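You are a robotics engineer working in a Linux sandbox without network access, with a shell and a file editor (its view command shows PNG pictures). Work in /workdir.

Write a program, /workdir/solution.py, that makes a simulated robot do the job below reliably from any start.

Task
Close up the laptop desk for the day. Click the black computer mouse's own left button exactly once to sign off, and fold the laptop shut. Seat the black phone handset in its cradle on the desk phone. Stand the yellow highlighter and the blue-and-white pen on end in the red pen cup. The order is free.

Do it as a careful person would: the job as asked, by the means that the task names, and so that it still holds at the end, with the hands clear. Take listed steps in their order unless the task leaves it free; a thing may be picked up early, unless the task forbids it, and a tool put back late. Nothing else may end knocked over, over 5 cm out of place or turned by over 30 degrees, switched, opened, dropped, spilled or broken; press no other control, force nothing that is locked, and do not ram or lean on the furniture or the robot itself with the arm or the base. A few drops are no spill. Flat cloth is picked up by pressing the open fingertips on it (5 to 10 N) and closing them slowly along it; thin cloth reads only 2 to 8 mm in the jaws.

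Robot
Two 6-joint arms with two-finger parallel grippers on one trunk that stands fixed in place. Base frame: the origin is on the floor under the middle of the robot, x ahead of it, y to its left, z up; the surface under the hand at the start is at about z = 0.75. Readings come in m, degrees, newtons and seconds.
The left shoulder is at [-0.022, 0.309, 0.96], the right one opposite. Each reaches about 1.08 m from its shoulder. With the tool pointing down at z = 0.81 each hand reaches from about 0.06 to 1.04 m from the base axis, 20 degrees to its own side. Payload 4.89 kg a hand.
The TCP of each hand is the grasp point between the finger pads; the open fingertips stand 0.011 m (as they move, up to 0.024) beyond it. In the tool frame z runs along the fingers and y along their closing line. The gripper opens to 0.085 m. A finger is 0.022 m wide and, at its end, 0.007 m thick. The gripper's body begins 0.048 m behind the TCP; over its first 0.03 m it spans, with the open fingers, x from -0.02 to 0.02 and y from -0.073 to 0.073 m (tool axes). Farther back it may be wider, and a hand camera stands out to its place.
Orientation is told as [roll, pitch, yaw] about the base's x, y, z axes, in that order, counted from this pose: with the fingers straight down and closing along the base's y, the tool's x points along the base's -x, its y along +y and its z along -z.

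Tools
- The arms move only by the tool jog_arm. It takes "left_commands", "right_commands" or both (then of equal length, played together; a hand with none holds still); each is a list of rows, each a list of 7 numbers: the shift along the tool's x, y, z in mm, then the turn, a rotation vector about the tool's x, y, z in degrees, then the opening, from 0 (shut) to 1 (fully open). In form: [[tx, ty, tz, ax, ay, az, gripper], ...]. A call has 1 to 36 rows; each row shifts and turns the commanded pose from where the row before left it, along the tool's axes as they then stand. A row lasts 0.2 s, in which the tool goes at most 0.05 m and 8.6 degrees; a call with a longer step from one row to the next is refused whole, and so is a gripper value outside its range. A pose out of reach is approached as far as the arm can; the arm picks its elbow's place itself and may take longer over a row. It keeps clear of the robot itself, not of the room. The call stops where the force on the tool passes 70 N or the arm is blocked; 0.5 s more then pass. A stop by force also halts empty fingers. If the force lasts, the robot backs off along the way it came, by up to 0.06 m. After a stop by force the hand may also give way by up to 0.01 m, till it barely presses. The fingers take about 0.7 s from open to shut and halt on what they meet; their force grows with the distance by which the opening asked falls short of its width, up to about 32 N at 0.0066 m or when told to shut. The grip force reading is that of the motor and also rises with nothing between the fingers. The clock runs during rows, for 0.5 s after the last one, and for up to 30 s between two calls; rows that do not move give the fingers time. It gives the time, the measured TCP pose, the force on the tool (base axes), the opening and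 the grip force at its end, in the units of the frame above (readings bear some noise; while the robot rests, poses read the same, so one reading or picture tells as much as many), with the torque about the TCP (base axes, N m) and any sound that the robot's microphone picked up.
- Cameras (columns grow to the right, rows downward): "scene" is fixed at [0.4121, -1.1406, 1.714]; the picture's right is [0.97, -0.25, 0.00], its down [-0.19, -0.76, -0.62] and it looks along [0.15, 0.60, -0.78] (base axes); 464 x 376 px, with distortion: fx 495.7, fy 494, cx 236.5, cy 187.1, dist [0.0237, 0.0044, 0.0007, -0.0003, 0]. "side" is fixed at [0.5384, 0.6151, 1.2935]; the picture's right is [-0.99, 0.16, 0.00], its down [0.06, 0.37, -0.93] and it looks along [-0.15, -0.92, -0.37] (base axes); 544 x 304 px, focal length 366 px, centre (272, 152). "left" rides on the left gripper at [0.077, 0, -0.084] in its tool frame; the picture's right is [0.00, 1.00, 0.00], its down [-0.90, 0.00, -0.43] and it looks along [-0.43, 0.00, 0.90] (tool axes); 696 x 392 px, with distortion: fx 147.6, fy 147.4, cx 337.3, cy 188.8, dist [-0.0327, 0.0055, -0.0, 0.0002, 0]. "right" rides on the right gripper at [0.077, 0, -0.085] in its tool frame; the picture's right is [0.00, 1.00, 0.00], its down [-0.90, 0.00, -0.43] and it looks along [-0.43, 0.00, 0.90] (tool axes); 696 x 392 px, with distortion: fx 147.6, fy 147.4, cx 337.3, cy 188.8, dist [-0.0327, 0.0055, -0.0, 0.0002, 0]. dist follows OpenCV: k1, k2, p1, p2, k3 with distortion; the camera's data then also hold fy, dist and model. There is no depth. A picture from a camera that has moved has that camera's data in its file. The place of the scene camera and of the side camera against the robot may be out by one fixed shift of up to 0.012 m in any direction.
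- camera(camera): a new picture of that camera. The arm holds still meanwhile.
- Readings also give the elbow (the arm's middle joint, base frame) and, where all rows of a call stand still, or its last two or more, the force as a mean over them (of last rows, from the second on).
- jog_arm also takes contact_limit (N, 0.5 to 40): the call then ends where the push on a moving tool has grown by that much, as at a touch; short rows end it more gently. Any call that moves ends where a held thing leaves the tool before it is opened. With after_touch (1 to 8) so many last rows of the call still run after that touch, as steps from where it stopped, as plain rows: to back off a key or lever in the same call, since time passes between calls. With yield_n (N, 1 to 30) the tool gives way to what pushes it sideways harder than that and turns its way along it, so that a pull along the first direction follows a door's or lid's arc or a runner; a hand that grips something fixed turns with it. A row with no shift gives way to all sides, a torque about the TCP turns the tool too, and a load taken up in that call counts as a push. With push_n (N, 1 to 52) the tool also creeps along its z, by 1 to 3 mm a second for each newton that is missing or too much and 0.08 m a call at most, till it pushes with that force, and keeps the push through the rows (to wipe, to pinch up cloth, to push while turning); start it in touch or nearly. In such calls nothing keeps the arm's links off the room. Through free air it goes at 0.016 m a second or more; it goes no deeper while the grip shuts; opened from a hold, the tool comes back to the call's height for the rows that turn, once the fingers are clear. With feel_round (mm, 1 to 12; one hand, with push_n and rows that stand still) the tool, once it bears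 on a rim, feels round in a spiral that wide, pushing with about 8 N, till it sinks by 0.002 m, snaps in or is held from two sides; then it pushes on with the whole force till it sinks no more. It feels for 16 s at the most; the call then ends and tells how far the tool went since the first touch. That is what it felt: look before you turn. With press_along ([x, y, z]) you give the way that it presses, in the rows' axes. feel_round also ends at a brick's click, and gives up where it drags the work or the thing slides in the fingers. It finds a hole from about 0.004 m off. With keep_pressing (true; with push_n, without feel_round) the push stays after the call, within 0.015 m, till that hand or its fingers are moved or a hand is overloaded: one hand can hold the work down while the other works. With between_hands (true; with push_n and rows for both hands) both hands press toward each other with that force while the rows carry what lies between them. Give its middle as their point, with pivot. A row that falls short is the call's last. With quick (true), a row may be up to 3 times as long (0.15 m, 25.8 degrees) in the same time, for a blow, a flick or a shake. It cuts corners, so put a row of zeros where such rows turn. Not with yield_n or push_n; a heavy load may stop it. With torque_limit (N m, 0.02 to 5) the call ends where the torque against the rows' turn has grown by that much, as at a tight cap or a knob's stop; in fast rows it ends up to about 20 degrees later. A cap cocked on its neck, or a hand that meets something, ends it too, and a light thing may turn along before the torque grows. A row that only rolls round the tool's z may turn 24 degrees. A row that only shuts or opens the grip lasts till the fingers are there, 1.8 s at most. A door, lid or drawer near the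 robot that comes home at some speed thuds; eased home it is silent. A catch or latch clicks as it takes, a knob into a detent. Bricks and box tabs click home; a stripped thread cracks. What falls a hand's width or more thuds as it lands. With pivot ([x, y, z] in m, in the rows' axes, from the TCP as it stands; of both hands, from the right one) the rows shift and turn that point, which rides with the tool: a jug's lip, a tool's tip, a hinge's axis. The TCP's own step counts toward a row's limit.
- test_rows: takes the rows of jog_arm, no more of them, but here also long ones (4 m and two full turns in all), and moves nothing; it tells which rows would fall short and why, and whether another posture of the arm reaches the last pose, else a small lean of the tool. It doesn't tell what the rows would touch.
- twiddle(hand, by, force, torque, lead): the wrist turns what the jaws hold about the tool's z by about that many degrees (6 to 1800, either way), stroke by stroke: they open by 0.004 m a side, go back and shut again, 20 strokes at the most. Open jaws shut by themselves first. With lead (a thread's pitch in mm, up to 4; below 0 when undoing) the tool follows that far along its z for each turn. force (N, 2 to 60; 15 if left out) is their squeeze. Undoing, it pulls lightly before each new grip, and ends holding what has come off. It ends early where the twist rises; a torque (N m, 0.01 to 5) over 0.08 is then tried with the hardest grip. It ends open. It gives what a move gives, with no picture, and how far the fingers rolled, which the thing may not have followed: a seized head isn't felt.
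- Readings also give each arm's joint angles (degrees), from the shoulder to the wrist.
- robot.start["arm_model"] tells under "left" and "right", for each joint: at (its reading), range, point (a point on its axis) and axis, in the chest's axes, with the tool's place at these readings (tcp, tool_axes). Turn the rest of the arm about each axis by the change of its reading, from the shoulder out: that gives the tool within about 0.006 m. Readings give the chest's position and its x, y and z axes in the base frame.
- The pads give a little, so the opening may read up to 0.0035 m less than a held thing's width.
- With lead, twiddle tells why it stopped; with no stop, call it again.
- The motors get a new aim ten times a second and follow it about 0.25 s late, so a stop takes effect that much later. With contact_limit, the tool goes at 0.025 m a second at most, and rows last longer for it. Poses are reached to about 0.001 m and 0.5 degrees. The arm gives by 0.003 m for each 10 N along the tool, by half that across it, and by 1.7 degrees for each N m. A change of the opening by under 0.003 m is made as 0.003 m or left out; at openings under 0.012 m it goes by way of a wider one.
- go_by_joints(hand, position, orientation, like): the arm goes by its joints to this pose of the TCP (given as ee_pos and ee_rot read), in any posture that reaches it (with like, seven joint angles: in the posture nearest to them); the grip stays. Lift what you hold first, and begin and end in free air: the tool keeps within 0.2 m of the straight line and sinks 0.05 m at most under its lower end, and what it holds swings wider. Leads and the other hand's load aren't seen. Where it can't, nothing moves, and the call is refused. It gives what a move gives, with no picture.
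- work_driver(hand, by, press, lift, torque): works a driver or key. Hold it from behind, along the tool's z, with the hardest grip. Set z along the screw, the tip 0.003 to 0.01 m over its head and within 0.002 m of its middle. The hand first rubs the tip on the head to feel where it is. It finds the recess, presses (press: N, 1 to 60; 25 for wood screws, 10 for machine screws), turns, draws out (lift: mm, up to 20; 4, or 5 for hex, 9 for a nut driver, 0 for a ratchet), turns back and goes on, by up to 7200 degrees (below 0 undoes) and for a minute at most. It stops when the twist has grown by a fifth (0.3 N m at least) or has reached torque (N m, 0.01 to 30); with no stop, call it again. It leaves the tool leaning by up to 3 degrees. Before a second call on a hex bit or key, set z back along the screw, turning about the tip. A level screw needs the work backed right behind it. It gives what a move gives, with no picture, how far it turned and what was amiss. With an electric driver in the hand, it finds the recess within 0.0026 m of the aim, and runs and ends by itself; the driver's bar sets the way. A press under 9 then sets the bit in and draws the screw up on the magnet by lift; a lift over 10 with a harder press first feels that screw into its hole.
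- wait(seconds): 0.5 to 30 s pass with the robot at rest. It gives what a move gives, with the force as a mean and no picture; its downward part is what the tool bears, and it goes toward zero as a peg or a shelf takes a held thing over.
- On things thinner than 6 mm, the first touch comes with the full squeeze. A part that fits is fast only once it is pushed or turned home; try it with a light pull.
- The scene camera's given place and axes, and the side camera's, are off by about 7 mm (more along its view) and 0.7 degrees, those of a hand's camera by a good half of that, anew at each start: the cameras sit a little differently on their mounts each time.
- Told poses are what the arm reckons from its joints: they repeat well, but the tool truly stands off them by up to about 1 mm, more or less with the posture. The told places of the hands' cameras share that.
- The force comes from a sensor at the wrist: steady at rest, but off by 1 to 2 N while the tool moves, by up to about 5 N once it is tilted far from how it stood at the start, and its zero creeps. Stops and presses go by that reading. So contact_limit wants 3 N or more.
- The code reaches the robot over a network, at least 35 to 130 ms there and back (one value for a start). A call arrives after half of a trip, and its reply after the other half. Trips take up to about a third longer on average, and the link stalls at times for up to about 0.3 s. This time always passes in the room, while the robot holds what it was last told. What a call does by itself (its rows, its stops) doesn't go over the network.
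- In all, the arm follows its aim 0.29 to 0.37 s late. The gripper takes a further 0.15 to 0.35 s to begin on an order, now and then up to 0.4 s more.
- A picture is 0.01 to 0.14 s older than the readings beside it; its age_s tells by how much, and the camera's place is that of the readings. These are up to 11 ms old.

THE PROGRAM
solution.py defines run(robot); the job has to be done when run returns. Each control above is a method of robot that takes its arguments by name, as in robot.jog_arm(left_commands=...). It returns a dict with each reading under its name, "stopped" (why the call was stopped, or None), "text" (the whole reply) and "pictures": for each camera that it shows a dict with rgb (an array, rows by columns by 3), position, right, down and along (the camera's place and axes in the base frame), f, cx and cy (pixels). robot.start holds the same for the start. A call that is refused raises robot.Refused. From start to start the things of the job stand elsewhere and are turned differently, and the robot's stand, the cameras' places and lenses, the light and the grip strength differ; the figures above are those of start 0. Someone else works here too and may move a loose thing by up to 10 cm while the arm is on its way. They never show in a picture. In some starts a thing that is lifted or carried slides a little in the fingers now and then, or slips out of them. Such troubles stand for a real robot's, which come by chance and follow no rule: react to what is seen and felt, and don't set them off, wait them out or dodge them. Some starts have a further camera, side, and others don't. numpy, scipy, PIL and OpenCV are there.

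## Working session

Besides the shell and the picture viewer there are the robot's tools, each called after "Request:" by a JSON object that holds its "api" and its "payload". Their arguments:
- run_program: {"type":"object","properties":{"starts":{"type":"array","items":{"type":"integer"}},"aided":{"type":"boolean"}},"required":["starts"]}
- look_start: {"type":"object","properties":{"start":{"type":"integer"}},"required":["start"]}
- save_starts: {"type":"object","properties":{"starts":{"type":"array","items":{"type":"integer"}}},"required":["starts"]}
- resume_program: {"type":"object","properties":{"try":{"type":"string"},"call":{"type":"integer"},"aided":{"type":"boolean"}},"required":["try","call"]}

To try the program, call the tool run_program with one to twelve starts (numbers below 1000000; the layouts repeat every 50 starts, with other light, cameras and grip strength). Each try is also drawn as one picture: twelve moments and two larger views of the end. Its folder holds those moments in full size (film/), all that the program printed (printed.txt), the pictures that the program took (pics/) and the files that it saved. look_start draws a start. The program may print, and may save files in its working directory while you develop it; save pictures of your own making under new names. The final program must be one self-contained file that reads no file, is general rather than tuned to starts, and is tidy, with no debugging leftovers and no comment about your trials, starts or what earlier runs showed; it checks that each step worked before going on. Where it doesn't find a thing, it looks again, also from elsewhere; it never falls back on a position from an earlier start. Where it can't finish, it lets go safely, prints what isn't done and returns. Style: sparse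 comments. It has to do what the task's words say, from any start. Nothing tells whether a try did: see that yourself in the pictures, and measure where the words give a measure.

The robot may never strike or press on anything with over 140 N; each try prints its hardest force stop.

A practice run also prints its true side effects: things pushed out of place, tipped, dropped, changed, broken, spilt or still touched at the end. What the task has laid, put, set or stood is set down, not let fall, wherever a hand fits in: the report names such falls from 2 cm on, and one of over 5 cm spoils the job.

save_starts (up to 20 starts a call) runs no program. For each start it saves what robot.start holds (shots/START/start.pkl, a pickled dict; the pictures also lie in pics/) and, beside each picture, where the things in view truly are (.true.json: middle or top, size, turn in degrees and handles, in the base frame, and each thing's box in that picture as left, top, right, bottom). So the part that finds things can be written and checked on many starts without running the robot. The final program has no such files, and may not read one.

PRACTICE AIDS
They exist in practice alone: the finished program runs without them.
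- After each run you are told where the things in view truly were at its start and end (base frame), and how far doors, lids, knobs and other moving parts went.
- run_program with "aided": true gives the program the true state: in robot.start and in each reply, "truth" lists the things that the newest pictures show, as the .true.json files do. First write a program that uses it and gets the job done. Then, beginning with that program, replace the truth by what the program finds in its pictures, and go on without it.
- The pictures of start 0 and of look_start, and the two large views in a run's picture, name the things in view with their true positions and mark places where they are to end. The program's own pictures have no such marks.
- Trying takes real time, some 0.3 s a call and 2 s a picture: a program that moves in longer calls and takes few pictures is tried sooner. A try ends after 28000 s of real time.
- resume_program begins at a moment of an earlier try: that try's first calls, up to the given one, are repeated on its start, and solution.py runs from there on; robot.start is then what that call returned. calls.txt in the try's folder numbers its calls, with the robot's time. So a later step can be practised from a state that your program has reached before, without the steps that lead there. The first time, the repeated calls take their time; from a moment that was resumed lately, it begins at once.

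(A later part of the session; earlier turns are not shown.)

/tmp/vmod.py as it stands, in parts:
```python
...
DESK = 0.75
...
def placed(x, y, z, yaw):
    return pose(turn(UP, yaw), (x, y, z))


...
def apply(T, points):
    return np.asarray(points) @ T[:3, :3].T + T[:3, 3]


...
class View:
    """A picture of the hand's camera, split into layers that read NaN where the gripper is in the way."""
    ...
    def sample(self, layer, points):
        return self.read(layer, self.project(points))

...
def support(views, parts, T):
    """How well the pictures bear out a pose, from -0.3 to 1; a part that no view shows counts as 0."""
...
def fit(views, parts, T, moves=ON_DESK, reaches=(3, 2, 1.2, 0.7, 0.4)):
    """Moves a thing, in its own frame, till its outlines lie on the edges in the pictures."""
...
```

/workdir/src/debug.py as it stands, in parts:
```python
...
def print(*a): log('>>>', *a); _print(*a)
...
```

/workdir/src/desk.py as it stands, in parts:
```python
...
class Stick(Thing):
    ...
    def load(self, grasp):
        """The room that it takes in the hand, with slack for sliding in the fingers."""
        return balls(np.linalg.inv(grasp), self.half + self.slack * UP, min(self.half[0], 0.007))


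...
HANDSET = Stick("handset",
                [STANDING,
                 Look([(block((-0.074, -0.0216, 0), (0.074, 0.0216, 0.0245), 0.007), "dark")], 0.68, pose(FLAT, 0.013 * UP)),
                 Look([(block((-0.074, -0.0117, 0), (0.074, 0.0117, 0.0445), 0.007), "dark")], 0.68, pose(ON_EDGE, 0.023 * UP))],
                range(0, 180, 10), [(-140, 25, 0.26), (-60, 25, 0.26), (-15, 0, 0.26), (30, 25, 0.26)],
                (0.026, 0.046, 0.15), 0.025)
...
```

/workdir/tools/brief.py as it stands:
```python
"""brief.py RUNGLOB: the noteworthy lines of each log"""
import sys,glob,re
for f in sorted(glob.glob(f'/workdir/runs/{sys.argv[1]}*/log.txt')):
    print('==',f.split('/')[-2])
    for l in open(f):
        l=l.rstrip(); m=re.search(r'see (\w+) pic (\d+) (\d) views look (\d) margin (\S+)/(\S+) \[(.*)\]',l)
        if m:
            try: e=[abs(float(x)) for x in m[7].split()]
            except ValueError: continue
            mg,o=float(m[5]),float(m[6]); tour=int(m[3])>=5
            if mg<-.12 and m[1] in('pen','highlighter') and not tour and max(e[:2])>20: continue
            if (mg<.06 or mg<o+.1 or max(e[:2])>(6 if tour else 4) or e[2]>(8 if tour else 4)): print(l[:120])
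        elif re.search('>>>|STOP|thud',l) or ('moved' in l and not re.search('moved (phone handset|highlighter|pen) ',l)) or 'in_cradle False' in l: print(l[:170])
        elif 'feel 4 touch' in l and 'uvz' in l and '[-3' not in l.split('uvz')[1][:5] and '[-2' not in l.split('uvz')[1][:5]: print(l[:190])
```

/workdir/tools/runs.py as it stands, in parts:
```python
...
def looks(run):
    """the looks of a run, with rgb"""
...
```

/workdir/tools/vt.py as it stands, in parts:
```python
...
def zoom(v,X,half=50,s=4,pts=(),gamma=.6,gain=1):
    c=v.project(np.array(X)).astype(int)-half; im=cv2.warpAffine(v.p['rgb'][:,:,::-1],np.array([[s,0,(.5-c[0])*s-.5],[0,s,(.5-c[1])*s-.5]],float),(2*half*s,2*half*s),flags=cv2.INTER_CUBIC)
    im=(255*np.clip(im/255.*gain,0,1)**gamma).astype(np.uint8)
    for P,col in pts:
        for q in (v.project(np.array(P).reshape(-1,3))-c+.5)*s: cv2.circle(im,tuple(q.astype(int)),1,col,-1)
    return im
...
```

```bash
cd /workdir; python3 tools/brief.py 023; grep -h pen_in_hand runs/023*/log.txt | cut -c1-160; grep -c "HEARD.*click" runs/023*/log.txt | tr '\n' ' '
```

```text
== 023_start2021
  135 >>> Setback: the mouse has moved
  298 >>> Setback: the fingers missed the pen
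  349  pen_in_hand pic 54 was [30.8  0.  43.7] now [30.8  0.  43.7] true [30.1  0.4 43.4] tip moved 0
  384 >>> All done.
== 023_start2073
  279  pen_in_hand pic 42 was [26.7 -0.2 51. ] now [30.9 -0.2 52.3] true [26.9 -0.7 50.7] tip moved 6
  307 >>> All done.
== 023_start2124
  242  see highlighter pic 33 1 views look 1 margin -0.22/-0.29 [-9.7 -4.5 87.4]
  284  pen_in_hand pic 42 was [27.  -0.1 51.5] now [28.3 -0.1 51.5] true [26.3 -0.9 51. ] tip moved 2
  318  see highlighter pic 48 1 views look 1 margin -0.22/-0.29 [-10.   -4.3  84.4]
  318 >>> All done.
== 023_start2175
   29  see mouse pic 7 7 views look 0 margin 0.19/0.03 [  1.5 -13.1  22.3]
  236  see highlighter pic 33 1 views look 0 margin -0.19/-0.27 [-10.2  -2.1   7.7]
  240  see highlighter pic 35 1 views look 0 margin -0.20/-0.25 [-10.1  -2.3   6.1]
  256  see cup pic 39 1 views look 0 margin 0.47/-0.13 [-1.8  4.7 -0.2]
  277  pen_in_hand pic 42 was [26.5 -0.2 50.7] now [30.1 -0.2 52.6] true [28.1 -0.8 51.5] tip moved 4
  302  see highlighter pic 44 1 views look 0 margin -0.22/-0.26 [-9.7 -2.   6.1]
  309  see highlighter pic 48 1 views look 0 margin -0.19/-0.25 [-10.9  -2.3   7.8]
  309 >>> All done.
== 023_start2228
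  278  pen_in_hand pic 42 was [27.2 -0.4 51.1] now [28.4 -0.4 51.1] true [26.8 -0.4 51.2] tip moved 2
  312 >>> All done.
== 023_start2279
   78 >>> Setback: it slipped out of the fingers
  128  see cup pic 24 1 views look 0 margin -0.50/-0.50 [ 0.8 -1.4  0. ]
  140   STOP stopped in row 4 (right hand): the held thing left the tool; the commanded pose  [0.5611, -0.6199, 0.8344]
  140 >>> Setback: it slipped out of the fingers
  174  see cup pic 32 1 views look 0 margin 0.43/-0.35 [ 1.7 -7.6  0.4]
  205 >>> Setback: the handset had to be put on a free spot first
  373   STOP stopped in row 4 (right hand): the held thing left the tool; the commanded pose  [0.402, -0.3206, 0.8316]
  373 >>> Setback: it slipped out of the fingers
  389  see highlighter pic 59 1 views look 0 margin 0.49/-9.00 [   8.     1.  -179.8]
  434  see highlighter pic 66 1 views look 1 margin -0.19/-9.00 [-10.1   7.9 -84. ]
  438  see highlighter pic 68 1 views look 1 margin -0.31/-0.32 [-10.1   8.8  -2.2]
  466 >>> Setback: the fingers missed the pen
  478  see highlighter pic 75 1 views look 0 margin -0.19/-9.00 [-11.6   5.9  -8.6]
  517  pen_in_hand pic 83 was [34.2  0.3 35.8] now [34.2  0.3 35.8] true [32.2 -0.2 35.8] tip moved 0
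  552 >>> All done.
== 023_start2330
   31  see handset pic 7 7 views look 0 margin 0.04/-0.20 [-1.7 -0.4 -2.2]
   31  see pen pic 7 7 views look 0 margin -0.04/-0.25 [ 1.2  1.3 -0.6]
   97    feel 4 touch [0.8468, -0.7929, 0.904] [-0.5, -1.5, 1.4] 0.046 in hand [19.4  0.1 62.5] tilt 6 | uvz [0.1 6.4 2. ] yaw 1.0 q 58.6
  247  see highlighter pic 33 1 views look 0 margin -0.15/-0.30 [-11.1  -5.3  93.7]
  251  see highlighter pic 35 1 views look 1 margin -0.22/-0.31 [-13.6   5.3 -87.5]
  292  pen_in_hand pic 42 was [26.8  0.3 51.6] now [30.2  0.3 52.2] true [26.8  0.1 51.9] tip moved 5
  314  see highlighter pic 44 1 views look 1 margin -0.19/-0.29 [-13.1   5.4 -86.4]
  323  see highlighter pic 48 1 views look 1 margin -0.24/-0.33 [-14.4   5.5 -87.7]
  323 >>> All done.
== 023_start2382
   86    feel 4 touch [0.8488, -0.8436, 0.9257] [0.1, -0.2, 0.8] 0.046 in hand [17.8 -0.1 52.2] tilt 6 | uvz [ 1.4  7.9 34. ] yaw -1.0 q 52.3
   92    feel 4 touch [0.852, -0.8466, 0.9258] [0.2, -0.7, 0.6] 0.046 in hand [16.7  0.4 51.6] tilt 6 | uvz [ 6.3  9.1 35. ] yaw -1.0 q 50.5
  133 >>> Setback: the mouse has moved
  303  pen_in_hand pic 46 was [25.4  0.2 50.5] now [27.4  0.2 51.2] true [25.2  0.1 50.2] tip moved 3
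  335 >>> All done.
== 023_start2434
   28  see pen pic 7 7 views look 0 margin -0.07/-0.29 [-2.1  0.3 -1.3]
  268  pen_in_hand pic 42 was [26.4  0.6 50.6] now [28.5  0.6 51.3] true [25.8  0.3 50.5] tip moved 3
  298 >>> All done.
== 023_start2486
  245  see highlighter pic 33 1 views look 0 margin -0.15/-0.25 [-13.1  -4.8  89.1]
  291  pen_in_hand pic 42 was [27.1 -0.1 51.2] now [30.5 -0.1 51.8] true [26.6 -0.3 51.9] tip moved 5
  312  see highlighter pic 44 1 views look 1 margin -0.22/-0.25 [-14.4  -5.2  89.4]
  320  see highlighter pic 48 1 views look 0 margin -0.17/-0.24 [-12.5  -4.8  91.6]
  320 >>> All done.
== 023_start2537
   28  see mouse pic 7 7 views look 0 margin 0.14/0.04 [  2.4 -12.7  22.6]
   28  see handset pic 7 7 views look 0 margin 0.05/-0.05 [0.3 0.7 3.2]
  273  pen_in_hand pic 42 was [27.1  0.2 51.3] now [28.9  0.2 50.7] true [26.4  0.5 51.4] tip moved 4
  300 >>> All done.
== 023_start2589
   29  see mouse pic 7 7 views look 0 margin 0.08/0.03 [-1.1  0.2 -0.4]
  142  see laptop pic 20 2 views look 0 margin 0.26/-0.20 [-4.3 -0.9  0. ]
  232  see highlighter pic 33 1 views look 0 margin -0.13/-0.26 [-10.6  -1.5   5. ]
  236  see highlighter pic 35 1 views look 0 margin -0.13/-0.34 [-10.8  -2.   11.1]
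  275  pen_in_hand pic 42 was [26.9  0.  50.6] now [28.1  0.  50.6] true [24.6 -1.4 49.2] tip moved 2
  299  see highlighter pic 44 1 views look 0 margin -0.12/-0.25 [-11.   -1.8   7.9]
  302  see highlighter pic 46 1 views look 0 margin -0.16/-0.33 [-10.3  -2.4   7.6]
  306  see highlighter pic 48 1 views look 0 margin -0.16/-0.27 [-10.6  -2.2   5.7]
  306 >>> All done.
  349  pen_in_hand pic 54 was [30.8  0.  43.7] now [30.8  0.  43.7] true [30.1  0.4 43.4] tip moved 0
  279  pen_in_hand pic 42 was [26.7 -0.2 51. ] now [30.9 -0.2 52.3] true [26.9 -0.7 50.7] tip moved 6
  284  pen_in_hand pic 42 was [27.  -0.1 51.5] now [28.3 -0.1 51.5] true [26.3 -0.9 51. ] tip moved 2
  277  pen_in_hand pic 42 was [26.5 -0.2 50.7] now [30.1 -0.2 52.6] true [28.1 -0.8 51.5] tip moved 4
  278  pen_in_hand pic 42 was [27.2 -0.4 51.1] now [28.4 -0.4 51.1] true [26.8 -0.4 51.2] tip moved 2
  517  pen_in_hand pic 83 was [34.2  0.3 35.8] now [34.2  0.3 35.8] true [32.2 -0.2 35.8] tip moved 0
  292  pen_in_hand pic 42 was [26.8  0.3 51.6] now [30.2  0.3 52.2] true [26.8  0.1 51.9] tip moved 5
  303  pen_in_hand pic 46 was [25.4  0.2 50.5] now [27.4  0.2 51.2] true [25.2  0.1 50.2] tip moved 3
  268  pen_in_hand pic 42 was [26.4  0.6 50.6] now [28.5  0.6 51.3] true [25.8  0.3 50.5] tip moved 3
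  291  pen_in_hand pic 42 was [27.1 -0.1 51.2] now [30.5 -0.1 51.8] true [26.6 -0.3 51.9] tip moved 5
  273  pen_in_hand pic 42 was [27.1  0.2 51.3] now [28.9  0.2 50.7] true [26.4  0.5 51.4] tip moved 4
  275  pen_in_hand pic 42 was [26.9  0.  50.6] now [28.1  0.  50.6] true [24.6 -1.4 49.2] tip moved 2
runs/023_start2021/log.txt:1 runs/023_start2073/log.txt:1 runs/023_start2124/log.txt:1 runs/023_start2175/log.txt:1 runs/023_start2228/log.txt:1 runs/023_start2279/log.txt:1 runs/023_start2330/log.txt:1 runs/023_start2382/log.txt:1 runs/023_start2434/log.txt:1 runs/023_start2486/log.txt:1 runs/023_start2537/log.txt:1 runs/023_start2589/log.txt:1 
```

```bash
cd /workdir && grep -v carry runs/023_start2021/log.txt | sed -n '/in_cup highlighter True/,$p' | cut -c1-200 | head -40; echo; grep -v "carry" runs/023_start2279/log.txt | cut -c1-200 | sed -n '10,200p' | grep -v "see phone\|see laptop\|see mouse"| head -100
```

```text
  267  in_cup highlighter True pic 37 164
  269  see cup pic 38 1 views look 0 margin 0.47/-0.75 [ 0.3 -1.4  0. ]
  270  see highlighter pic 39 1 views look 1 margin -0.20/-0.22 [-26.  -29.5 -83.4]
  270  in_cup pen False pic 39 90
  276  see pen pic 40 1 views look 0 margin 0.32/-0.15 [-1.1 -0.4  0.2]
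  278  see cup pic 41 1 views look 0 margin 0.46/0.09 [ 1.  -0.6 -0.2]
  284  see cup pic 42 1 views look 0 margin 0.47/0.03 [0.2 1.  0.5]
  286  see cup pic 43 1 views look 0 margin 0.45/-0.18 [ 0.3  2.4 -0.3]
  291   moved pen [0.36, -0.06, 0.755] -> [0.323, -0.111, 0.755] 180.0 177.0 90 tcp [0.3594, -0.0119, 0.7833]
  291    feel 5 free [0.3594, -0.0119, 0.7833] [0.3, 0.4, 0.2] 0.0335 
  295    feel 3 touch [0.3605, -0.0122, 0.7755] [0.5, 0.5, 0.6] 0.0335 
  298 >>> Setback: the fingers missed the pen
  309  see cup pic 45 1 views look 0 margin 0.47/-0.77 [ 0.3 -1.4  0. ]
  310  see highlighter pic 46 1 views look 1 margin -0.19/-0.20 [-33.4  18.9 100.2]
  310  in_cup pen False pic 46 90
  316  see pen pic 47 1 views look 0 margin 0.32/-0.11 [-1.2 -0.1 -0.4]
  318  see pen pic 48 1 views look 0 margin 0.33/-0.14 [-1.   0.1 -0.2]
  320  see cup pic 49 1 views look 0 margin 0.48/-0.50 [ 0.8 -0.4  0.5]
  326  see cup pic 50 1 views look 0 margin 0.48/-0.48 [-0.2 -1.2 -0.1]
  328  see cup pic 51 1 views look 0 margin 0.46/0.04 [-0.3  1.3 -0.1]
  333    feel 5 free [0.3263, -0.0623, 0.7844] [0.6, 0.5, 0.1] 0.0331 
  337    feel 3 touch [0.3253, -0.0633, 0.7755] [0.2, 0.2, 0.7] 0.0331 
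  341  picked pen width 0.0104 axis tilt 60 [-0.4 -0.1 -0.2]
  347  see cup pic 53 1 views look 0 margin 0.45/-0.50 [-0.2 -0.   0. ]
  349  pen_in_hand pic 54 was [30.8  0.  43.7] now [30.8  0.  43.7] true [30.1  0.4 43.4] tip moved 0
  358    feel 3 free [0.3221, -0.2624, 0.8935] [-1.1, 0.6, 1.7] 0.0104 in hand [29.7 -0.4 43.4] tilt 6
  362    feel 3 free [0.3225, -0.2624, 0.8752] [-1.7, 0.6, 1.7] 0.0104 in hand [29.4 -0.  43.4] tilt 6
  364   moved pen [0.318, -0.245, 0.826] -> [0.316, -0.242, 0.824] -165.0 -164.0 9 tcp [0.3225, -0.2624, 0.8752]
  376  see cup pic 55 1 views look 0 margin 0.43/-0.76 [ 0.2 -1.1  0. ]
  377  see highlighter pic 56 1 views look 1 margin -0.21/-0.22 [-27.9 -27.6 -86.9]
  377  see pen pic 56 1 views look 0 margin -0.30/-0.38 [ 76.8  -9.8 168.2]
  377  in_cup pen True pic 56 9
  380  see cup pic 57 1 views look 0 margin 0.42/-0.76 [ 0.2 -1.4  0.2]
  381  see highlighter pic 58 1 views look 1 margin -0.19/-0.20 [-32.8  22.4  98.3]
  381  see pen pic 58 1 views look 0 margin -0.31/-0.40 [ 76.4  -9.  168.9]
  381  in_cup highlighter True pic 58 164
  383  see cup pic 59 1 views look 0 margin 0.42/-0.77 [ 0.3 -1.1  0.4]
  384  see highlighter pic 60 1 views look 1 margin -0.19/-0.21 [-28.  -26.  -88.1]
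  384  see pen pic 60 1 views look 0 margin -0.36/-0.42 [ 75.2 -13.9 164.1]
  384  in_cup pen True pic 60 9

   66  see handset pic 12 4 views look 0 margin 0.32/-9.00 [-0.1 -0.6 -0.1]
   74    feel 5 free [0.4512, -0.6868, 0.8798] [2.2, 1.6, -0.6] 0.07 
   78 >>> Setback: it slipped out of the fingers
   79   moved phone handset [0.474, -0.665, 0.829] -> [0.544, -0.635, 0.763] -75.0 -47.0 90 tcp [0.4509, -0.6862, 0.9397]
  103  see handset pic 18 4 views look 1 margin 0.18/-0.21 [-1.4 -0.5  0.4]
  121  see handset pic 22 4 views look 1 margin 0.18/-0.08 [-0.4 -0.9  0.2]
  125  see cup pic 23 1 views look 0 margin 0.43/-0.50 [ 2.4 -3.2  0.2]
  128  see cup pic 24 1 views look 0 margin -0.50/-0.50 [ 0.8 -1.4  0. ]
  133    feel 5 free [0.5621, -0.6196, 0.7814] [-1.6, 0.0, -0.3] 0.0704 
  136    feel 3 free [0.5611, -0.6201, 0.7695] [-2.0, 0.2, 0.2] 0.0704 
  140   STOP stopped in row 4 (right hand): the held thing left the tool; the commanded pose  [0.5611, -0.6199, 0.8344]
  140 >>> Setback: it slipped out of the fingers
  164  see handset pic 30 4 views look 1 margin 0.18/-0.07 [-0.3 -0.8  0.6]
  172  see cup pic 31 1 views look 0 margin 0.46/-0.00 [ 0.1 -3.7 -0.1]
  174  see cup pic 32 1 views look 0 margin 0.43/-0.35 [ 1.7 -7.6  0.4]
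  180    feel 5 free [0.528, -0.6514, 0.7805] [1.2, 1.5, -0.2] 0.0704 
  185    feel 3 free [0.5282, -0.6524, 0.769] [1.3, 1.8, 0.4] 0.0704 
  189  picked handset width 0.046 axis tilt 55 [-0.7 -0.4  0.3]
  196    feel 4 free [0.5553, -0.4598, 0.8687] [2.2, 2.1, -4.1] 0.046 in hand [15.3  0.3 26.5] tilt 179
  200    feel 3 touch [0.5553, -0.4597, 0.8528] [2.2, 1.8, -2.3] 0.046 in hand [15.4  0.2 26.6] tilt 179
  205 >>> Setback: the handset had to be put on a free spot first
  225  see handset pic 38 4 views look 0 margin 0.34/-9.00 [-1.5  1.2 -0.2]
  234    feel 5 free [0.5617, -0.4724, 0.8787] [0.7, 1.0, -0.8] 0.0704 
  239  picked handset width 0.046 axis tilt 20 [-0.3 -0.1 -0.5]
  246    feel 4 touch [0.8281, -0.7719, 0.9253] [0.1, 1.0, -0.5] 0.046 in hand [17.5  0.8 50.6] tilt 174 | uvz [-29.7   6.6  35. ] yaw 0.0 q 63.9
  255    feel 4 free [0.8478, -0.7952, 0.8958] [0.0, 1.1, -2.4] 0.046 in hand [17.3  0.7 50.1] tilt 174 | uvz [0.8 7.2 6. ] yaw 0.0 q 58.3
  256    feel 4 free [0.8479, -0.7945, 0.8927] [-0.3, 0.2, -2.1] 0.046 in hand [17.5  1.  49.9] tilt 174 | uvz [0.  7.8 3. ] yaw 0.0 q 58.4
  259   moved phone handset [0.845, -0.799, 0.84] -> [0.841, -0.801, 0.838] 40.0 40.0 177 tcp [0.8481, -0.7943, 0.8921]
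  260   moved phone handset [0.841, -0.801, 0.838] -> [0.837, -0.805, 0.837] 40.0 39.0 180 tcp [0.8341, -0.7797, 0.9469]
  266  in_cradle True pic 40 {'centre': [0.837, -0.805, 0.837], 'tilt': 180}
  293    feel 4 free [0.4176, -0.5134, 0.8166] [-0.6, 0.0, 0.0] 0.0 
  297    feel 7 free [0.4172, -0.5131, 0.8361] [-0.7, 0.7, -1.2] 0.0 
  297   HEARD click
  306  lid 75 75.0
  312    feel 8 free [0.8802, -0.5121, 1.001] [3.3, 2.6, -1.7] 0.0 
  321    feel 40 free [0.7153, -0.5125, 0.9083] [5.1, 3.8, 7.1] 0.0 
  326    feel 40 free [0.6824, -0.5127, 0.8059] [1.8, 3.3, 5.8] 0.0 
  329    feel 7 touch [0.6831, -0.5123, 0.8015] [3.3, 3.0, -1.1] 0.0 
  338  lid 4 -0.0
  344  see cup pic 50 1 views look 0 margin 0.47/-0.78 [-0.5 -1.6  0.4]
  345  in_cup highlighter False pic 51 90
  351  see highlighter pic 52 1 views look 0 margin 0.49/-9.00 [-0.  -0.6  0.3]
  352  see cup pic 53 1 views look 0 margin 0.47/-0.50 [ 0.9 -0.9  0.1]
  357  see cup pic 54 1 views look 0 margin 0.46/-0.50 [ 1.6 -2.9 -0.2]
  359  see cup pic 55 1 views look 0 margin 0.47/-0.50 [ 1.8 -2.7  0.2]
  365    feel 5 free [0.4018, -0.3198, 0.7779] [-3.5, 0.2, 0.7] 0.0484 
  369    feel 3 touch [0.4019, -0.3206, 0.7697] [-3.6, -0.7, 0.6] 0.0484 
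  373   STOP stopped in row 4 (right hand): the held thing left the tool; the commanded pose  [0.402, -0.3206, 0.8316]
  373 >>> Setback: it slipped out of the fingers
  382  see cup pic 57 1 views look 0 margin 0.47/-0.76 [-0.6 -1.6  0. ]
  383  in_cup highlighter False pic 58 90
  389  see highlighter pic 59 1 views look 0 margin 0.49/-9.00 [   8.     1.  -179.8]
  390  see cup pic 60 1 views look 0 margin 0.47/-0.50 [ 1.1 -1.1 -0.1]
  395  see cup pic 61 1 views look 0 margin 0.46/-0.50 [ 2.  -2.6  0.3]
  397  see cup pic 62 1 views look 0 margin 0.47/-0.50 [ 1.6 -3.   0.4]
  402    feel 5 free [0.4048, -0.3224, 0.7792] [-3.3, -0.3, 0.4] 0.0484 
  406    feel 3 touch [0.4049, -0.3224, 0.7697] [-2.5, 0.1, 1.0] 0.0484 
  409  picked highlighter width 0.024 axis tilt 30 [-1.  -0.3  0.1]
  414  see cup pic 64 1 views look 0 margin 0.30/-0.50 [ 0.4 -1.6  0.3]
  421    feel 3 free [0.3613, -0.208, 0.858] [0.9, 0.9, -1.0] 0.024 in hand [ 7.4  0.1 40.5] tilt 166
  425    feel 3 free [0.3606, -0.2074, 0.8411] [0.5, 0.8, -0.2] 0.024 in hand [ 7.9  0.1 40.5] tilt 166
  427   moved highlighter [0.363, -0.21, 0.8] -> [0.364, -0.213, 0.799] -45.0 -44.0 165 tcp [0.3606, -0.2074, 0.8411]
  433  see cup pic 65 1 views look 0 margin 0.47/-0.77 [-0.6 -1.8  0. ]
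  434  see highlighter pic 66 1 views look 1 margin -0.19/-9.00 [-10.1   7.9 -84. ]
  434  in_cup highlighter True pic 66 165
  437  see cup pic 67 1 views look 0 margin 0.47/-0.76 [-0.6 -1.8  0.1]
  438  see highlighter pic 68 1 views look 1 margin -0.31/-0.32 [-10.1   8.8  -2.2]
  438  in_cup pen False pic 68 90
  444  see pen pic 69 1 views look 0 margin 0.31/-0.15 [-1.8 -0.5 -0.4]
  446  see cup pic 70 1 views look 0 margin 0.47/-0.50 [ 1.2 -0.6 -0.4]
  452  see cup pic 71 1 views look 0 margin 0.47/-0.62 [0.7 0.6 0.2]
  455  see cup pic 72 1 views look 0 margin 0.47/-0.10 [0.9 1.8 0.2]
  460   moved pen [0.36, -0.01, 0.755] -> [0.278, 0.009, 0.755] -180.0 179.0 90 tcp [0.3613, 0.0411, 0.7832]
  460    feel 5 free [0.3613, 0.0411, 0.7832] [0.1, 0.8, -1.5] 0.0332 
  463    feel 3 touch [0.3613, 0.0411, 0.7741] [0.0, 0.6, -1.4] 0.0332 
  466 >>> Setback: the fingers missed the pen
  477  see cup pic 74 1 views look 0 margin 0.47/-0.76 [-0.3 -1.9  0. ]
  478  see highlighter pic 75 1 views look 0 margin -0.19/-9.00 [-11.6   5.9  -8.6]
  478  in_cup pen False pic 75 90
  484  see pen pic 76 1 views look 0 margin 0.32/-0.11 [-1.7 -1.1  0.4]
  487  see pen pic 77 1 views look 0 margin 0.31/-0.15 [-2.6 -0.2  0.1]
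  488  see cup pic 78 1 views look 0 margin 0.48/-0.62 [ 1.2 -1.4 -0.2]
  495  see cup pic 79 1 views look 0 margin 0.45/-0.05 [-0.1  1.2 -0.1]
  497  see cup pic 80 1 views look 0 margin 0.35/-0.50 [-0.6  2.2  0.5]
  503    feel 5 free [0.279, 0.0504, 0.7837] [-0.2, 0.4, -0.5] 0.0341 
  506    feel 3 touch [0.279, 0.0507, 0.7749] [-0.4, 0.4, -0.2] 0.0341 
  510  picked pen width 0.0103 axis tilt 70 [-1.   0.4  0.3]
  515  see cup pic 82 1 views look 0 margin 0.43/-0.50 [-0.1 -0.7 -0.2]
  517  pen_in_hand pic 83 was [34.2  0.3 35.8] now [34.2  0.3 35.8] true [32.2 -0.2 35.8] tip moved 0
  524    feel 3 free [0.3501, -0.192, 0.8886] [-0.7, 1.0, 0.6] 0.0103 in hand [31.9  0.3 36.3] tilt 6
  528    feel 3 free [0.35, -0.1921, 0.8722] [-0.1, 1.1, 0.7] 0.0103 in hand [31.6  0.2 36.2] tilt 6
  530   moved pen [0.345, -0.174, 0.828] -> [0.344, -0.171, 0.824] -165.0 -166.0 8 tcp [0.35, -0.1921, 0.8722]
  543  see cup pic 84 1 views look 0 margin 0.40/-0.76 [-0.6 -1.9  0.4]
  544  see highlighter pic 85 1 views look 0 margin -0.30/-0.33 [ 67.6 -51.  -37.3]
  544  see pen pic 85 1 views look 0 margin -0.51/-0.51 [ 69.5   1.5 179.9]
  544  in_cup pen True pic 85 8
  547  see cup pic 86 1 views look 0 margin 0.40/-0.76 [-0.6 -1.9  0.4]
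  548  see highlighter pic 87 1 views look 0 margin -0.27/-0.30 [ 67.8 -50.5 -36.6]
  548  see pen pic 87 1 views look 0 margin -0.47/-0.50 [ 66.2  -7.2 166.6]
  548  in_cup highlighter True pic 87 165
```

View /workdir/runs/023_start2279/film.png

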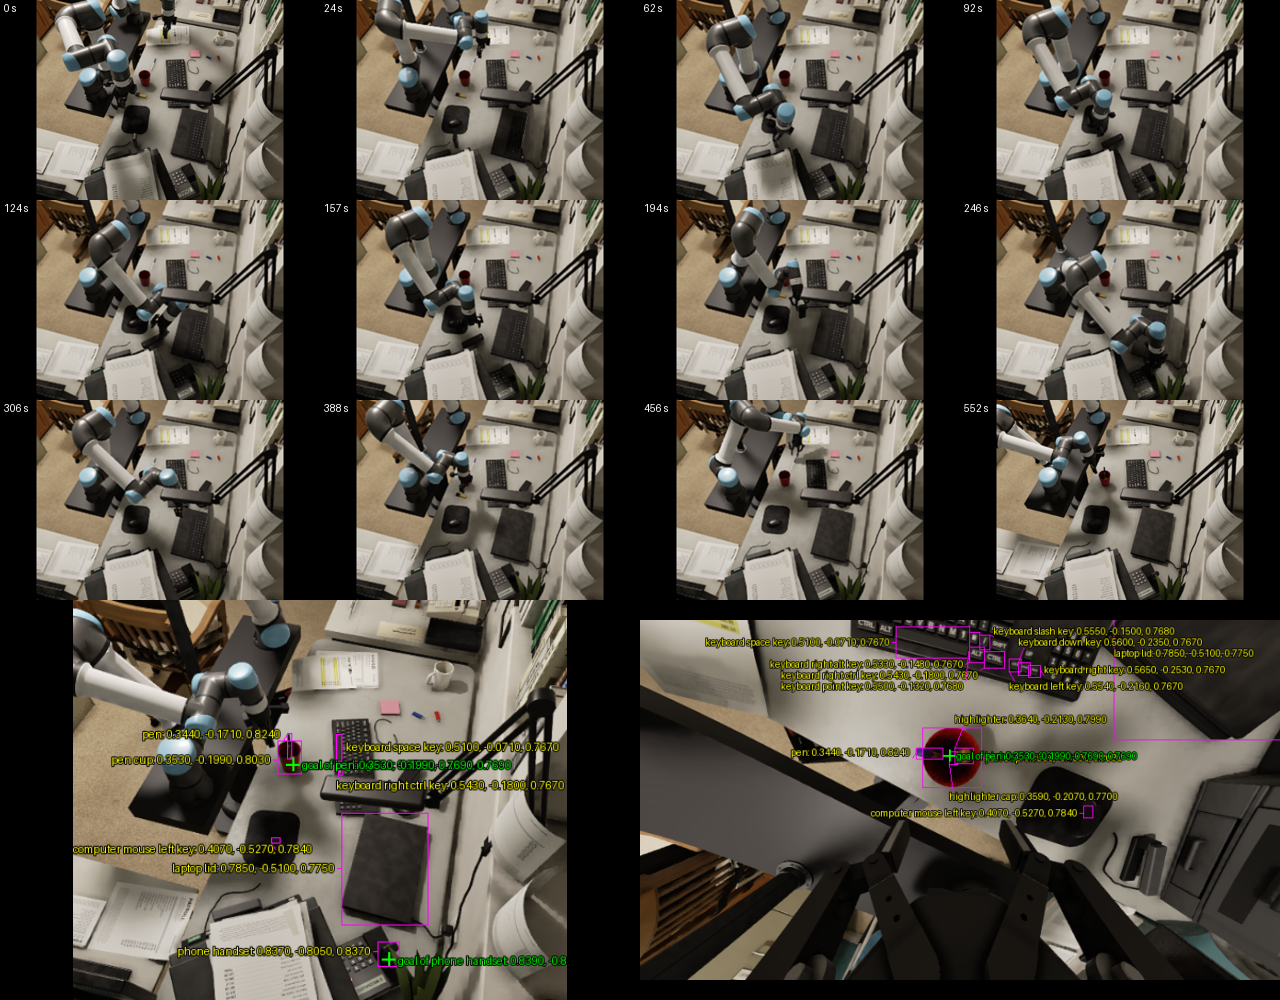

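```bash
cd /workdir && ls runs/023_start2279/pics | head -50 | tr '\n' ' '; cat tools/vt.py | head -60; cat tools/runs.py
```

```text
000_left.json 000_left.png 000_right.json 000_right.png 000_scene.json 000_scene.png 000_side.json 000_side.png 005_right.json 005_right.png 008_right.json 008_right.png 012_right.json 012_right.png 015_right.json 015_right.png 019_right.json 019_right.png 023_right.json 023_right.png 026_right.json 026_right.png 030_right.json 030_right.png 034_right.json 034_right.png 037_right.json 037_right.png 041_right.json 041_right.png 044_right.json 044_right.png 048_right.json 048_right.png 058_right.json 058_right.png 062_right.json 062_right.png 065_right.json 065_right.png 069_right.json 069_right.png 072_right.json 072_right.png 076_right.json 076_right.png 079_right.json 079_right.png 083_right.json 083_right.png """test helpers: builds the module from src and loads runs as Views"""
import sys,types,time,warnings; sys.path.insert(0,'/workdir/tools')
from runs import *; from mont import mont
import cv2
src=''.join(open(f'/workdir/src/{n}.py').read() for n in('core','view','vision','desk') if os.path.exists(f'/workdir/src/{n}.py'))
open('/tmp/vmod.py','w').write(src); sys.path.insert(0,'/tmp'); from vmod import *; import vmod
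np.set_printoptions(precision=1,suppress=True,linewidth=200)
RUNS=sorted(glob.glob('/workdir/runs/00[89]_*'))
def mount_of(run,L):
    f='/workdir/v/mount_'+os.path.basename(run)+'.npy'
    if not os.path.exists(f): np.save(f,find_mount([View(p,p['pose'],p['width'],np.eye(4)) for p in L if p['tag']=='survey']))
    return np.load(f)
def views(run,tags=None):
    L=looks(run); M=mount_of(run,L); out=[]
    for p in L:
        if tags is None or p['tag'] in tags:
            v=View(p,p['pose'],p['width'],M); v.p=p; v.tag=p['tag']; v.truth=p['truth']; out.append(v)
    return out
def six(M): return np.r_[M[:3,3]*1000,Rotation.from_matrix(M[:3,:3]).as_rotvec(degrees=True)*10]
def show(v,gamma=.6): return (255*(v.p['rgb'][:,:,::-1]/255.)**gamma).astype(np.uint8)
def zoom(v,X,half=50,s=4,pts=(),gamma=.6,gain=1):
    c=v.project(np.array(X)).astype(int)-half; im=cv2.warpAffine(v.p['rgb'][:,:,::-1],np.array([[s,0,(.5-c[0])*s-.5],[0,s,(.5-c[1])*s-.5]],float),(2*half*s,2*half*s),flags=cv2.INTER_CUBIC)
    im=(255*np.clip(im/255.*gain,0,1)**gamma).astype(np.uint8)
    for P,col in pts:
        for q in (v.project(np.array(P).reshape(-1,3))-c+.5)*s: cv2.circle(im,tuple(q.astype(int)),1,col,-1)
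    return im
def true_pose(T,name):
    """thing frames on the desk as the vision models have them"""
    if name=='cup': return placed(*T['pen cup']['centre'][:2],DESK,0)
    if name=='mouse': t=T['computer mouse']; return placed(*t['centre'][:2],DESK,t['yaw']+90)
    if name=='mat': t=T['mouse mat']; return placed(*t['centre'][:2],DESK,t['yaw']+90)
    if name=='laptop': t=T['laptop lid']; return placed(t['pivot'][0]-.109,t['centre'][1],DESK,0)
    if name=='phone': t=T['phone cradle']; return placed(*t['top'][:2],DESK,t['yaw']+90)
    if name=='handset': t=T['phone handset']; return placed(*t['centre'][:2],DESK,t['yaw']+90)
    if name=='highlighter': t=T[name]; return placed(*(np.array(t['centre'])-.004*level(t['yaw']+180))[:2],DESK,t['yaw']+180)
    if name=='pen': t=T[name]; return placed(*t['centre'][:2],DESK,t['yaw']-90)
def err(T,G,sym=360):
    D=np.linalg.inv(G)@T; return np.r_[D[:2,3]*1000,(bearing(D[:3,0])+sym/2)%sym-sym/2]
def overlay(v,parts,T,half=50,s=4,**k):
    pts=[(contour(apply(T,p),v.project,60)[0],(0,255,0)) for p,_ in parts]
    return zoom(v,apply(T,np.vstack([p for p,_ in parts]).mean(0)),half,s,pts,**k)
import sys,glob,pickle,os,json,numpy as np
sys.path.insert(0,'/workdir/tools')
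from geo import load
def looks(run):
    """the looks of a run, with rgb"""
    if not os.path.isdir(run): run=glob.glob(f'/workdir/runs/{run}')[0]
    pk=sorted(glob.glob(run+'/[0-9]*_*.pkl'),key=lambda f:int(os.path.basename(f).split('_')[0])); pn=sorted(glob.glob(run+'/pics/*_right.png'))[1:]
    out=[]
    for a,b in zip(pk,pn):
        p=pickle.load(open(a,'rb')); p['rgb']=load(b)['rgb']; p['file']=b; out.append(p)
    return out
```

```bash
cd /workdir && cat > exp/hs_ends.py <<'EOF'
import sys; sys.path.insert(0,'/workdir/tools')
from vt import *
L=looks('/workdir/runs/023_start2279')
ims=[]
for i in (8,9,10,11, 18,19,20,21, 34,35,36,37):
    p=L[i]; v=View(p,p['pose'],p['width'],p['mount']); v.p=p
    t=p['truth']['phone handset']
    im=zoom(v,t['centre'],45,4,gamma=.5,gain=1.5)
    cv2.putText(im,f"{i+1} tilt {t['tilt']}",(5,20),0,.6,(0,255,255),1); ims.append(im)
cv2.imwrite('v/a.png',np.vstack([np.hstack(ims[i:i+4]) for i in (0,4,8)]))
EOF
python3 exp/hs_ends.py
```

```text
(no output)
```

View /workdir/v/a.png

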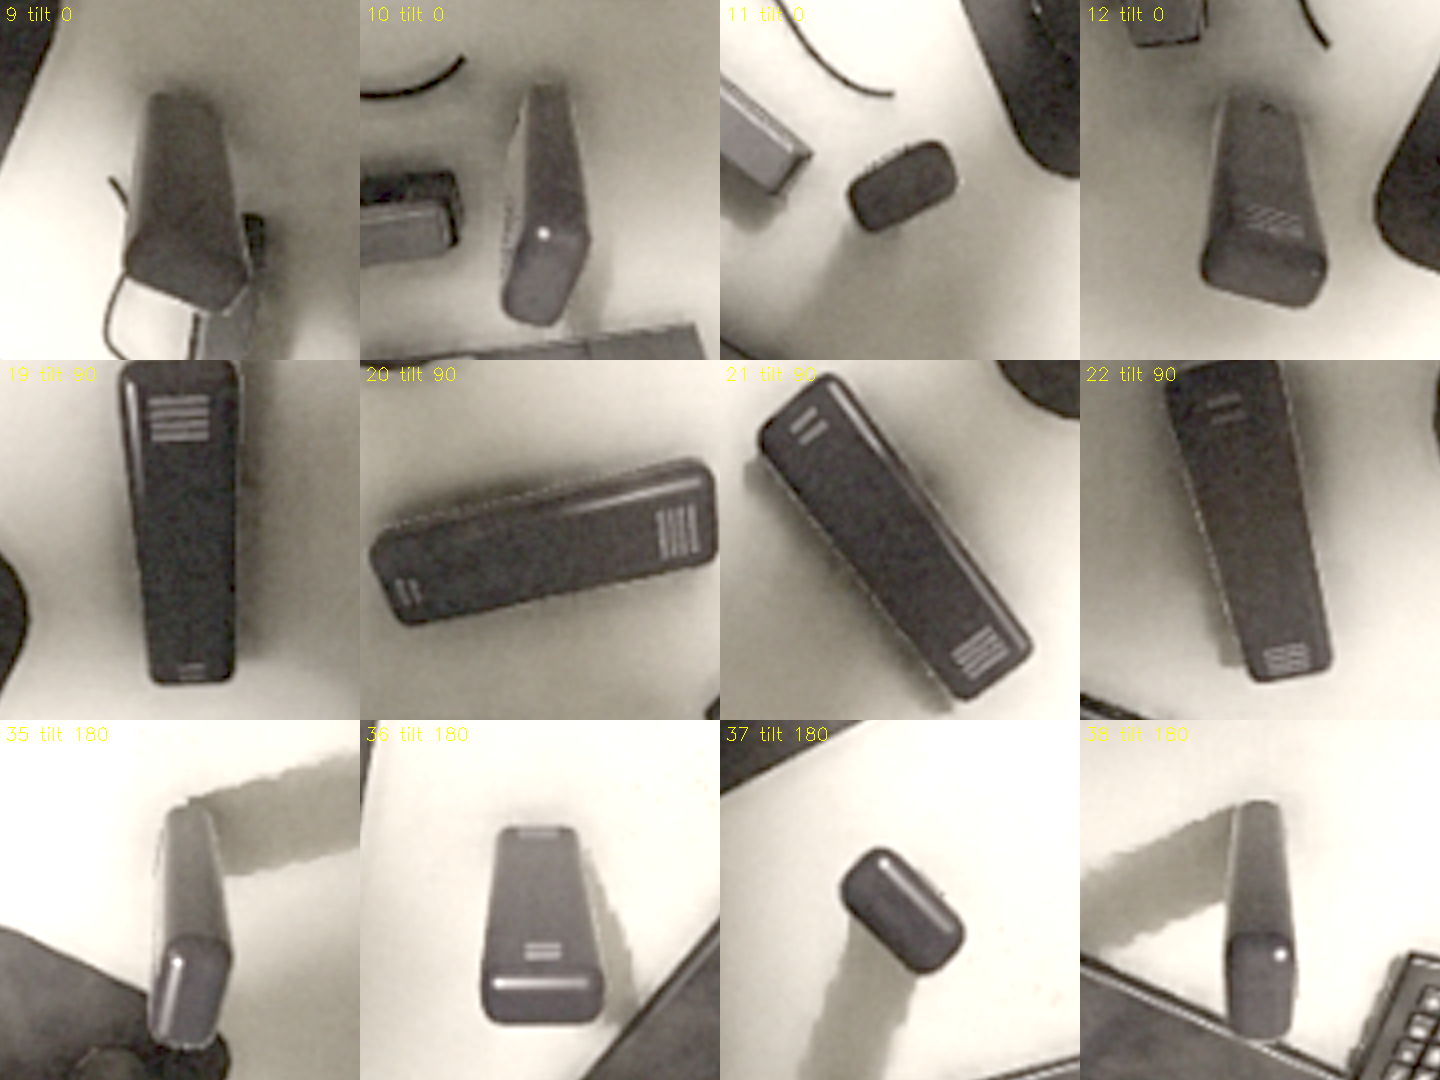

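```bash
cd /workdir && cat > exp/hs_grille.py <<'EOF'
import sys; sys.path.insert(0,'/workdir/tools')
from vt import *
rows=[]
for run in sorted(glob.glob('/workdir/runs/0[12]*_start*')):
    pk=sorted(glob.glob(run+'/[0-9]*_*.pkl'),key=lambda f:int(os.path.basename(f).split('_')[0])); pn=sorted(glob.glob(run+'/pics/*_right.png'))[1:]
    if len(pk)!=len(pn): continue
    group=[]
    for a,b in zip(pk,pn):
        p=pickle.load(open(a,'rb')); t=p['truth'].get('phone handset')
        if p.get('tag')=='handset' and t and 80<t['tilt']<100 and 'mount' in p:
            p['rgb']=load(b)['rgb']; v=View(p,p['pose'],p['width'],p['mount']); v.p=p; group.append(v)
        elif group:
            t=group[-1].p['truth']['phone handset']; group=group[-4:]
            look=HANDSET.looks[1 if t['centre'][2]<.768 else 2]
            best=max((fit(group,look.parts,placed(*t['centre'][:2],DESK,t['yaw']+d)) for d in (0,90)),key=lambda T:support(group,look.parts,T))
            xs=np.arange(-.07,.0701,.002)
            pts=apply(best,[[(x,y,.026) for y in np.linspace(-.01,.01,7)] for x in xs])
            prof=np.array([np.nanmean(v.sample('log',pts),1) for v in group])
            prof-=np.nanmedian(prof,1,keepdims=True)
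            print(os.path.basename(run),os.path.basename(a),t['centre'],len(group)); print((np.nanmedian(prof,0)*10).round().astype(int).tolist())
            rows.append(np.hstack([zoom(v,t['centre'],50,2,gamma=.5,gain=1.5) for v in (group*4)[:4]])); group=[]
if len(rows)%2: rows.append(rows[0]*0)
cv2.imwrite('v/a.png',np.vstack([np.hstack(rows[i:i+2]) for i in range(0,len(rows),2)]))
EOF
python3 exp/hs_grille.py 2>&1 | sed 's/, / /g' | grep -v Warn
```

```text
010_start4 45_confirm_handset.pkl [0.557 -0.472 0.763] 4
[10 11 6 6 6 4 5 5 3 1 1 1 1 1 1 1 1 1 0 0 0 0 0 0 0 0 0 0 0 0 0 0 0 -1 -1 -1 -1 -1 -1 -1 -1 -1 -1 -1 -1 -1 -2 -2 -2 -2 -2 -2 -2 -2 -2 -2 -2 -2 -1 3 5 5 5 5 5 5 5 2 -2 -3 1]
023_start2279 23_glimpse.pkl [0.544 -0.635 0.763] 4
[0 0 1 2 1 1 2 0 -1 -1 0 0 -1 -1 -1 -1 0 0 -1 -1 -1 -1 -1 0 0 0 -1 -1 -1 0 -1 -1 0 0 0 0 0 0 0 0 0 0 0 0 0 0 0 0 0 0 1 1 1 1 1 1 1 1 2 7 6 8 7 8 6 8 6 3 3 3 8]
023_start2279 31_glimpse.pkl [0.545 -0.635 0.763] 4
[2 0 0 1 1 0 2 1 -1 -1 -1 -1 0 -1 -1 -1 -1 -1 -1 -1 -1 -1 -1 -1 -1 -1 -1 -1 -1 -1 -1 -1 -1 -1 0 0 0 0 0 0 0 0 0 0 0 0 0 0 0 0 1 1 1 1 1 1 1 1 1 5 8 7 7 6 8 6 8 3 2 3 4]
```

View /workdir/v/a.png

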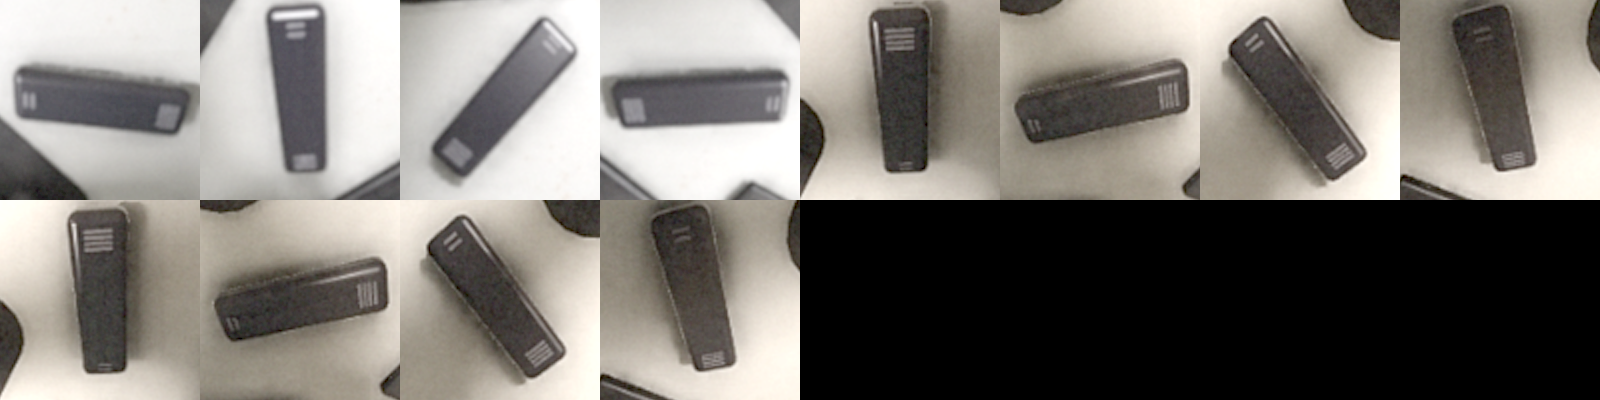

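```bash
cd /workdir && cat tools/third.py; for r in 009 01 02; do python3 tools/third.py $r 2>/dev/null | cut -c1-190; done | head -60; grep -h -B3 "mouse has moved\|laptop has moved" runs/023*/log.txt | cut -c1-150 | head -20
```

```text
import glob,re,numpy as np,sys
for f in sorted(glob.glob(f'/workdir/runs/{sys.argv[1]}*/log.txt')):
    for l in open(f):
        m=re.search(r'moved (.*?) (\[.*?\]) -> (\[.*?\]) .* tcp (.*)',l)
        if m:
            a,b,t=(np.array(eval(m[i]) or (0,0,0)) for i in (2,3,4))
            if np.linalg.norm(a-b)>.012: print(f.split('/')[-2],l.strip()[:150])
010_start0 530   moved pen cup [0.282, -0.17, 0.803] -> [0.287, -0.236, 0.803] 121.0 121.0 0 tcp [0.4, -0.0603, 0.8869]
010_start4 327   moved phone handset [0.507, -0.435, 0.825] -> [0.557, -0.472, 0.763] -127.0 -127.0 90 tcp [0.5262, -0.4491, 0.9154]
010_start4 338   moved lucky bamboo [0.865, -0.995, 0.978] -> [0.869, -1.008, 0.956] -177.0 -166.0 7 tcp [0.8014, -0.8175, 0.9829]
011_start36 94   moved phone handset [0.942, -0.845, 0.847] -> [0.94, -0.853, 0.838] 40.0 39.0 3 tcp [0.9434, -0.8375, 0.9093]
011_start4 233   moved pen cup [0.343, -0.221, 0.803] -> [0.402, -0.242, 0.803] -95.0 -95.0 0 tcp [0.3969, -0.3193, 0.8908]
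011_start4 239   moved pen cup [0.402, -0.242, 0.803] -> [0.387, -0.233, 0.787] -95.0 2.0 84 tcp [0.4014, -0.3206, 0.8328]
015_start0 343   moved highlighter [0.292, -0.179, 0.808] -> [0.284, -0.171, 0.799] -135.0 -135.0 180 tcp [0.2888, -0.1753, 0.8461]
015_start36 134   moved phone handset [0.943, -0.846, 0.852] -> [0.94, -0.853, 0.838] 40.0 38.0 3 tcp [0.9431, -0.838, 0.911]
017_start172 261   moved highlighter [0.328, -0.067, 0.809] -> [0.328, -0.078, 0.799] 180.0 -180.0 179 tcp [0.3283, -0.0718, 0.8449]
020_start1260 272   moved pen [0.36, -0.06, 0.755] -> [0.289, -0.111, 0.755] -180.0 179.0 90 tcp [0.359, -0.0078, 0.7832]
020_start1260 330   moved highlighter [0.256, -0.289, 0.799] -> [0.27, -0.291, 0.799] -137.0 -130.0 175 tcp [0.2879, -0.2664, 0.9787]
020_start1260 352   moved pen [0.259, -0.243, 0.819] -> [0.321, -0.199, 0.755] -109.0 84.0 90 tcp [0.2952, -0.2763, 0.9443]
020_start1518 291   moved pen [0.36, -0.06, 0.755] -> [0.282, -0.117, 0.755] 180.0 179.0 90 tcp [0.3595, -0.0072, 0.7828]
020_start1518 387   moved pen [0.366, -0.174, 0.82] -> [0.41, -0.172, 0.755] -162.0 -109.0 90 tcp [0.4683, -0.2048, 0.8873]
023_start2021 291   moved pen [0.36, -0.06, 0.755] -> [0.323, -0.111, 0.755] 180.0 177.0 90 tcp [0.3594, -0.0119, 0.7833]
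023_start2279 79   moved phone handset [0.474, -0.665, 0.829] -> [0.544, -0.635, 0.763] -75.0 -47.0 90 tcp [0.4509, -0.6862, 0.9397]
023_start2279 460   moved pen [0.36, -0.01, 0.755] -> [0.278, 0.009, 0.755] -180.0 179.0 90 tcp [0.3613, 0.0411, 0.7832]
023_start2486 100   moved phone handset [0.945, -0.849, 0.849] -> [0.941, -0.854, 0.838] 40.0 40.0 4 tcp [0.9479, -0.8435, 0.9032]
023_start2486 204   moved pen cup [0.418, -0.294, 0.803] -> [0.497, -0.239, 0.803] -174.0 -175.0 0 tcp [0.5002, -0.3699, 0.8328]
  105   moved phone handset [0.841, -0.853, 0.838] -> [0.837, -0.855, 0.837] 41.0 40.0 0 tcp [0.8344, -0.8293, 0.948]
  109  in_cradle True pic 14 {'centre': [0.837, -0.855, 0.837], 'tilt': 0}
  127  see mouse pic 17 3 views look 0 margin 0.19/0.08 [-0.7 -0.3 -1.1]
  135 >>> Setback: the mouse has moved
--
  105   moved phone handset [0.841, -0.852, 0.838] -> [0.837, -0.855, 0.837] 40.0 39.0 0 tcp [0.8347, -0.8283, 0.9484]
  107  in_cradle True pic 14 {'centre': [0.837, -0.855, 0.837], 'tilt': 0}
  125  see mouse pic 17 3 views look 0 margin 0.23/0.04 [ 0.1 -0.8 -0.7]
  133 >>> Setback: the mouse has moved
```

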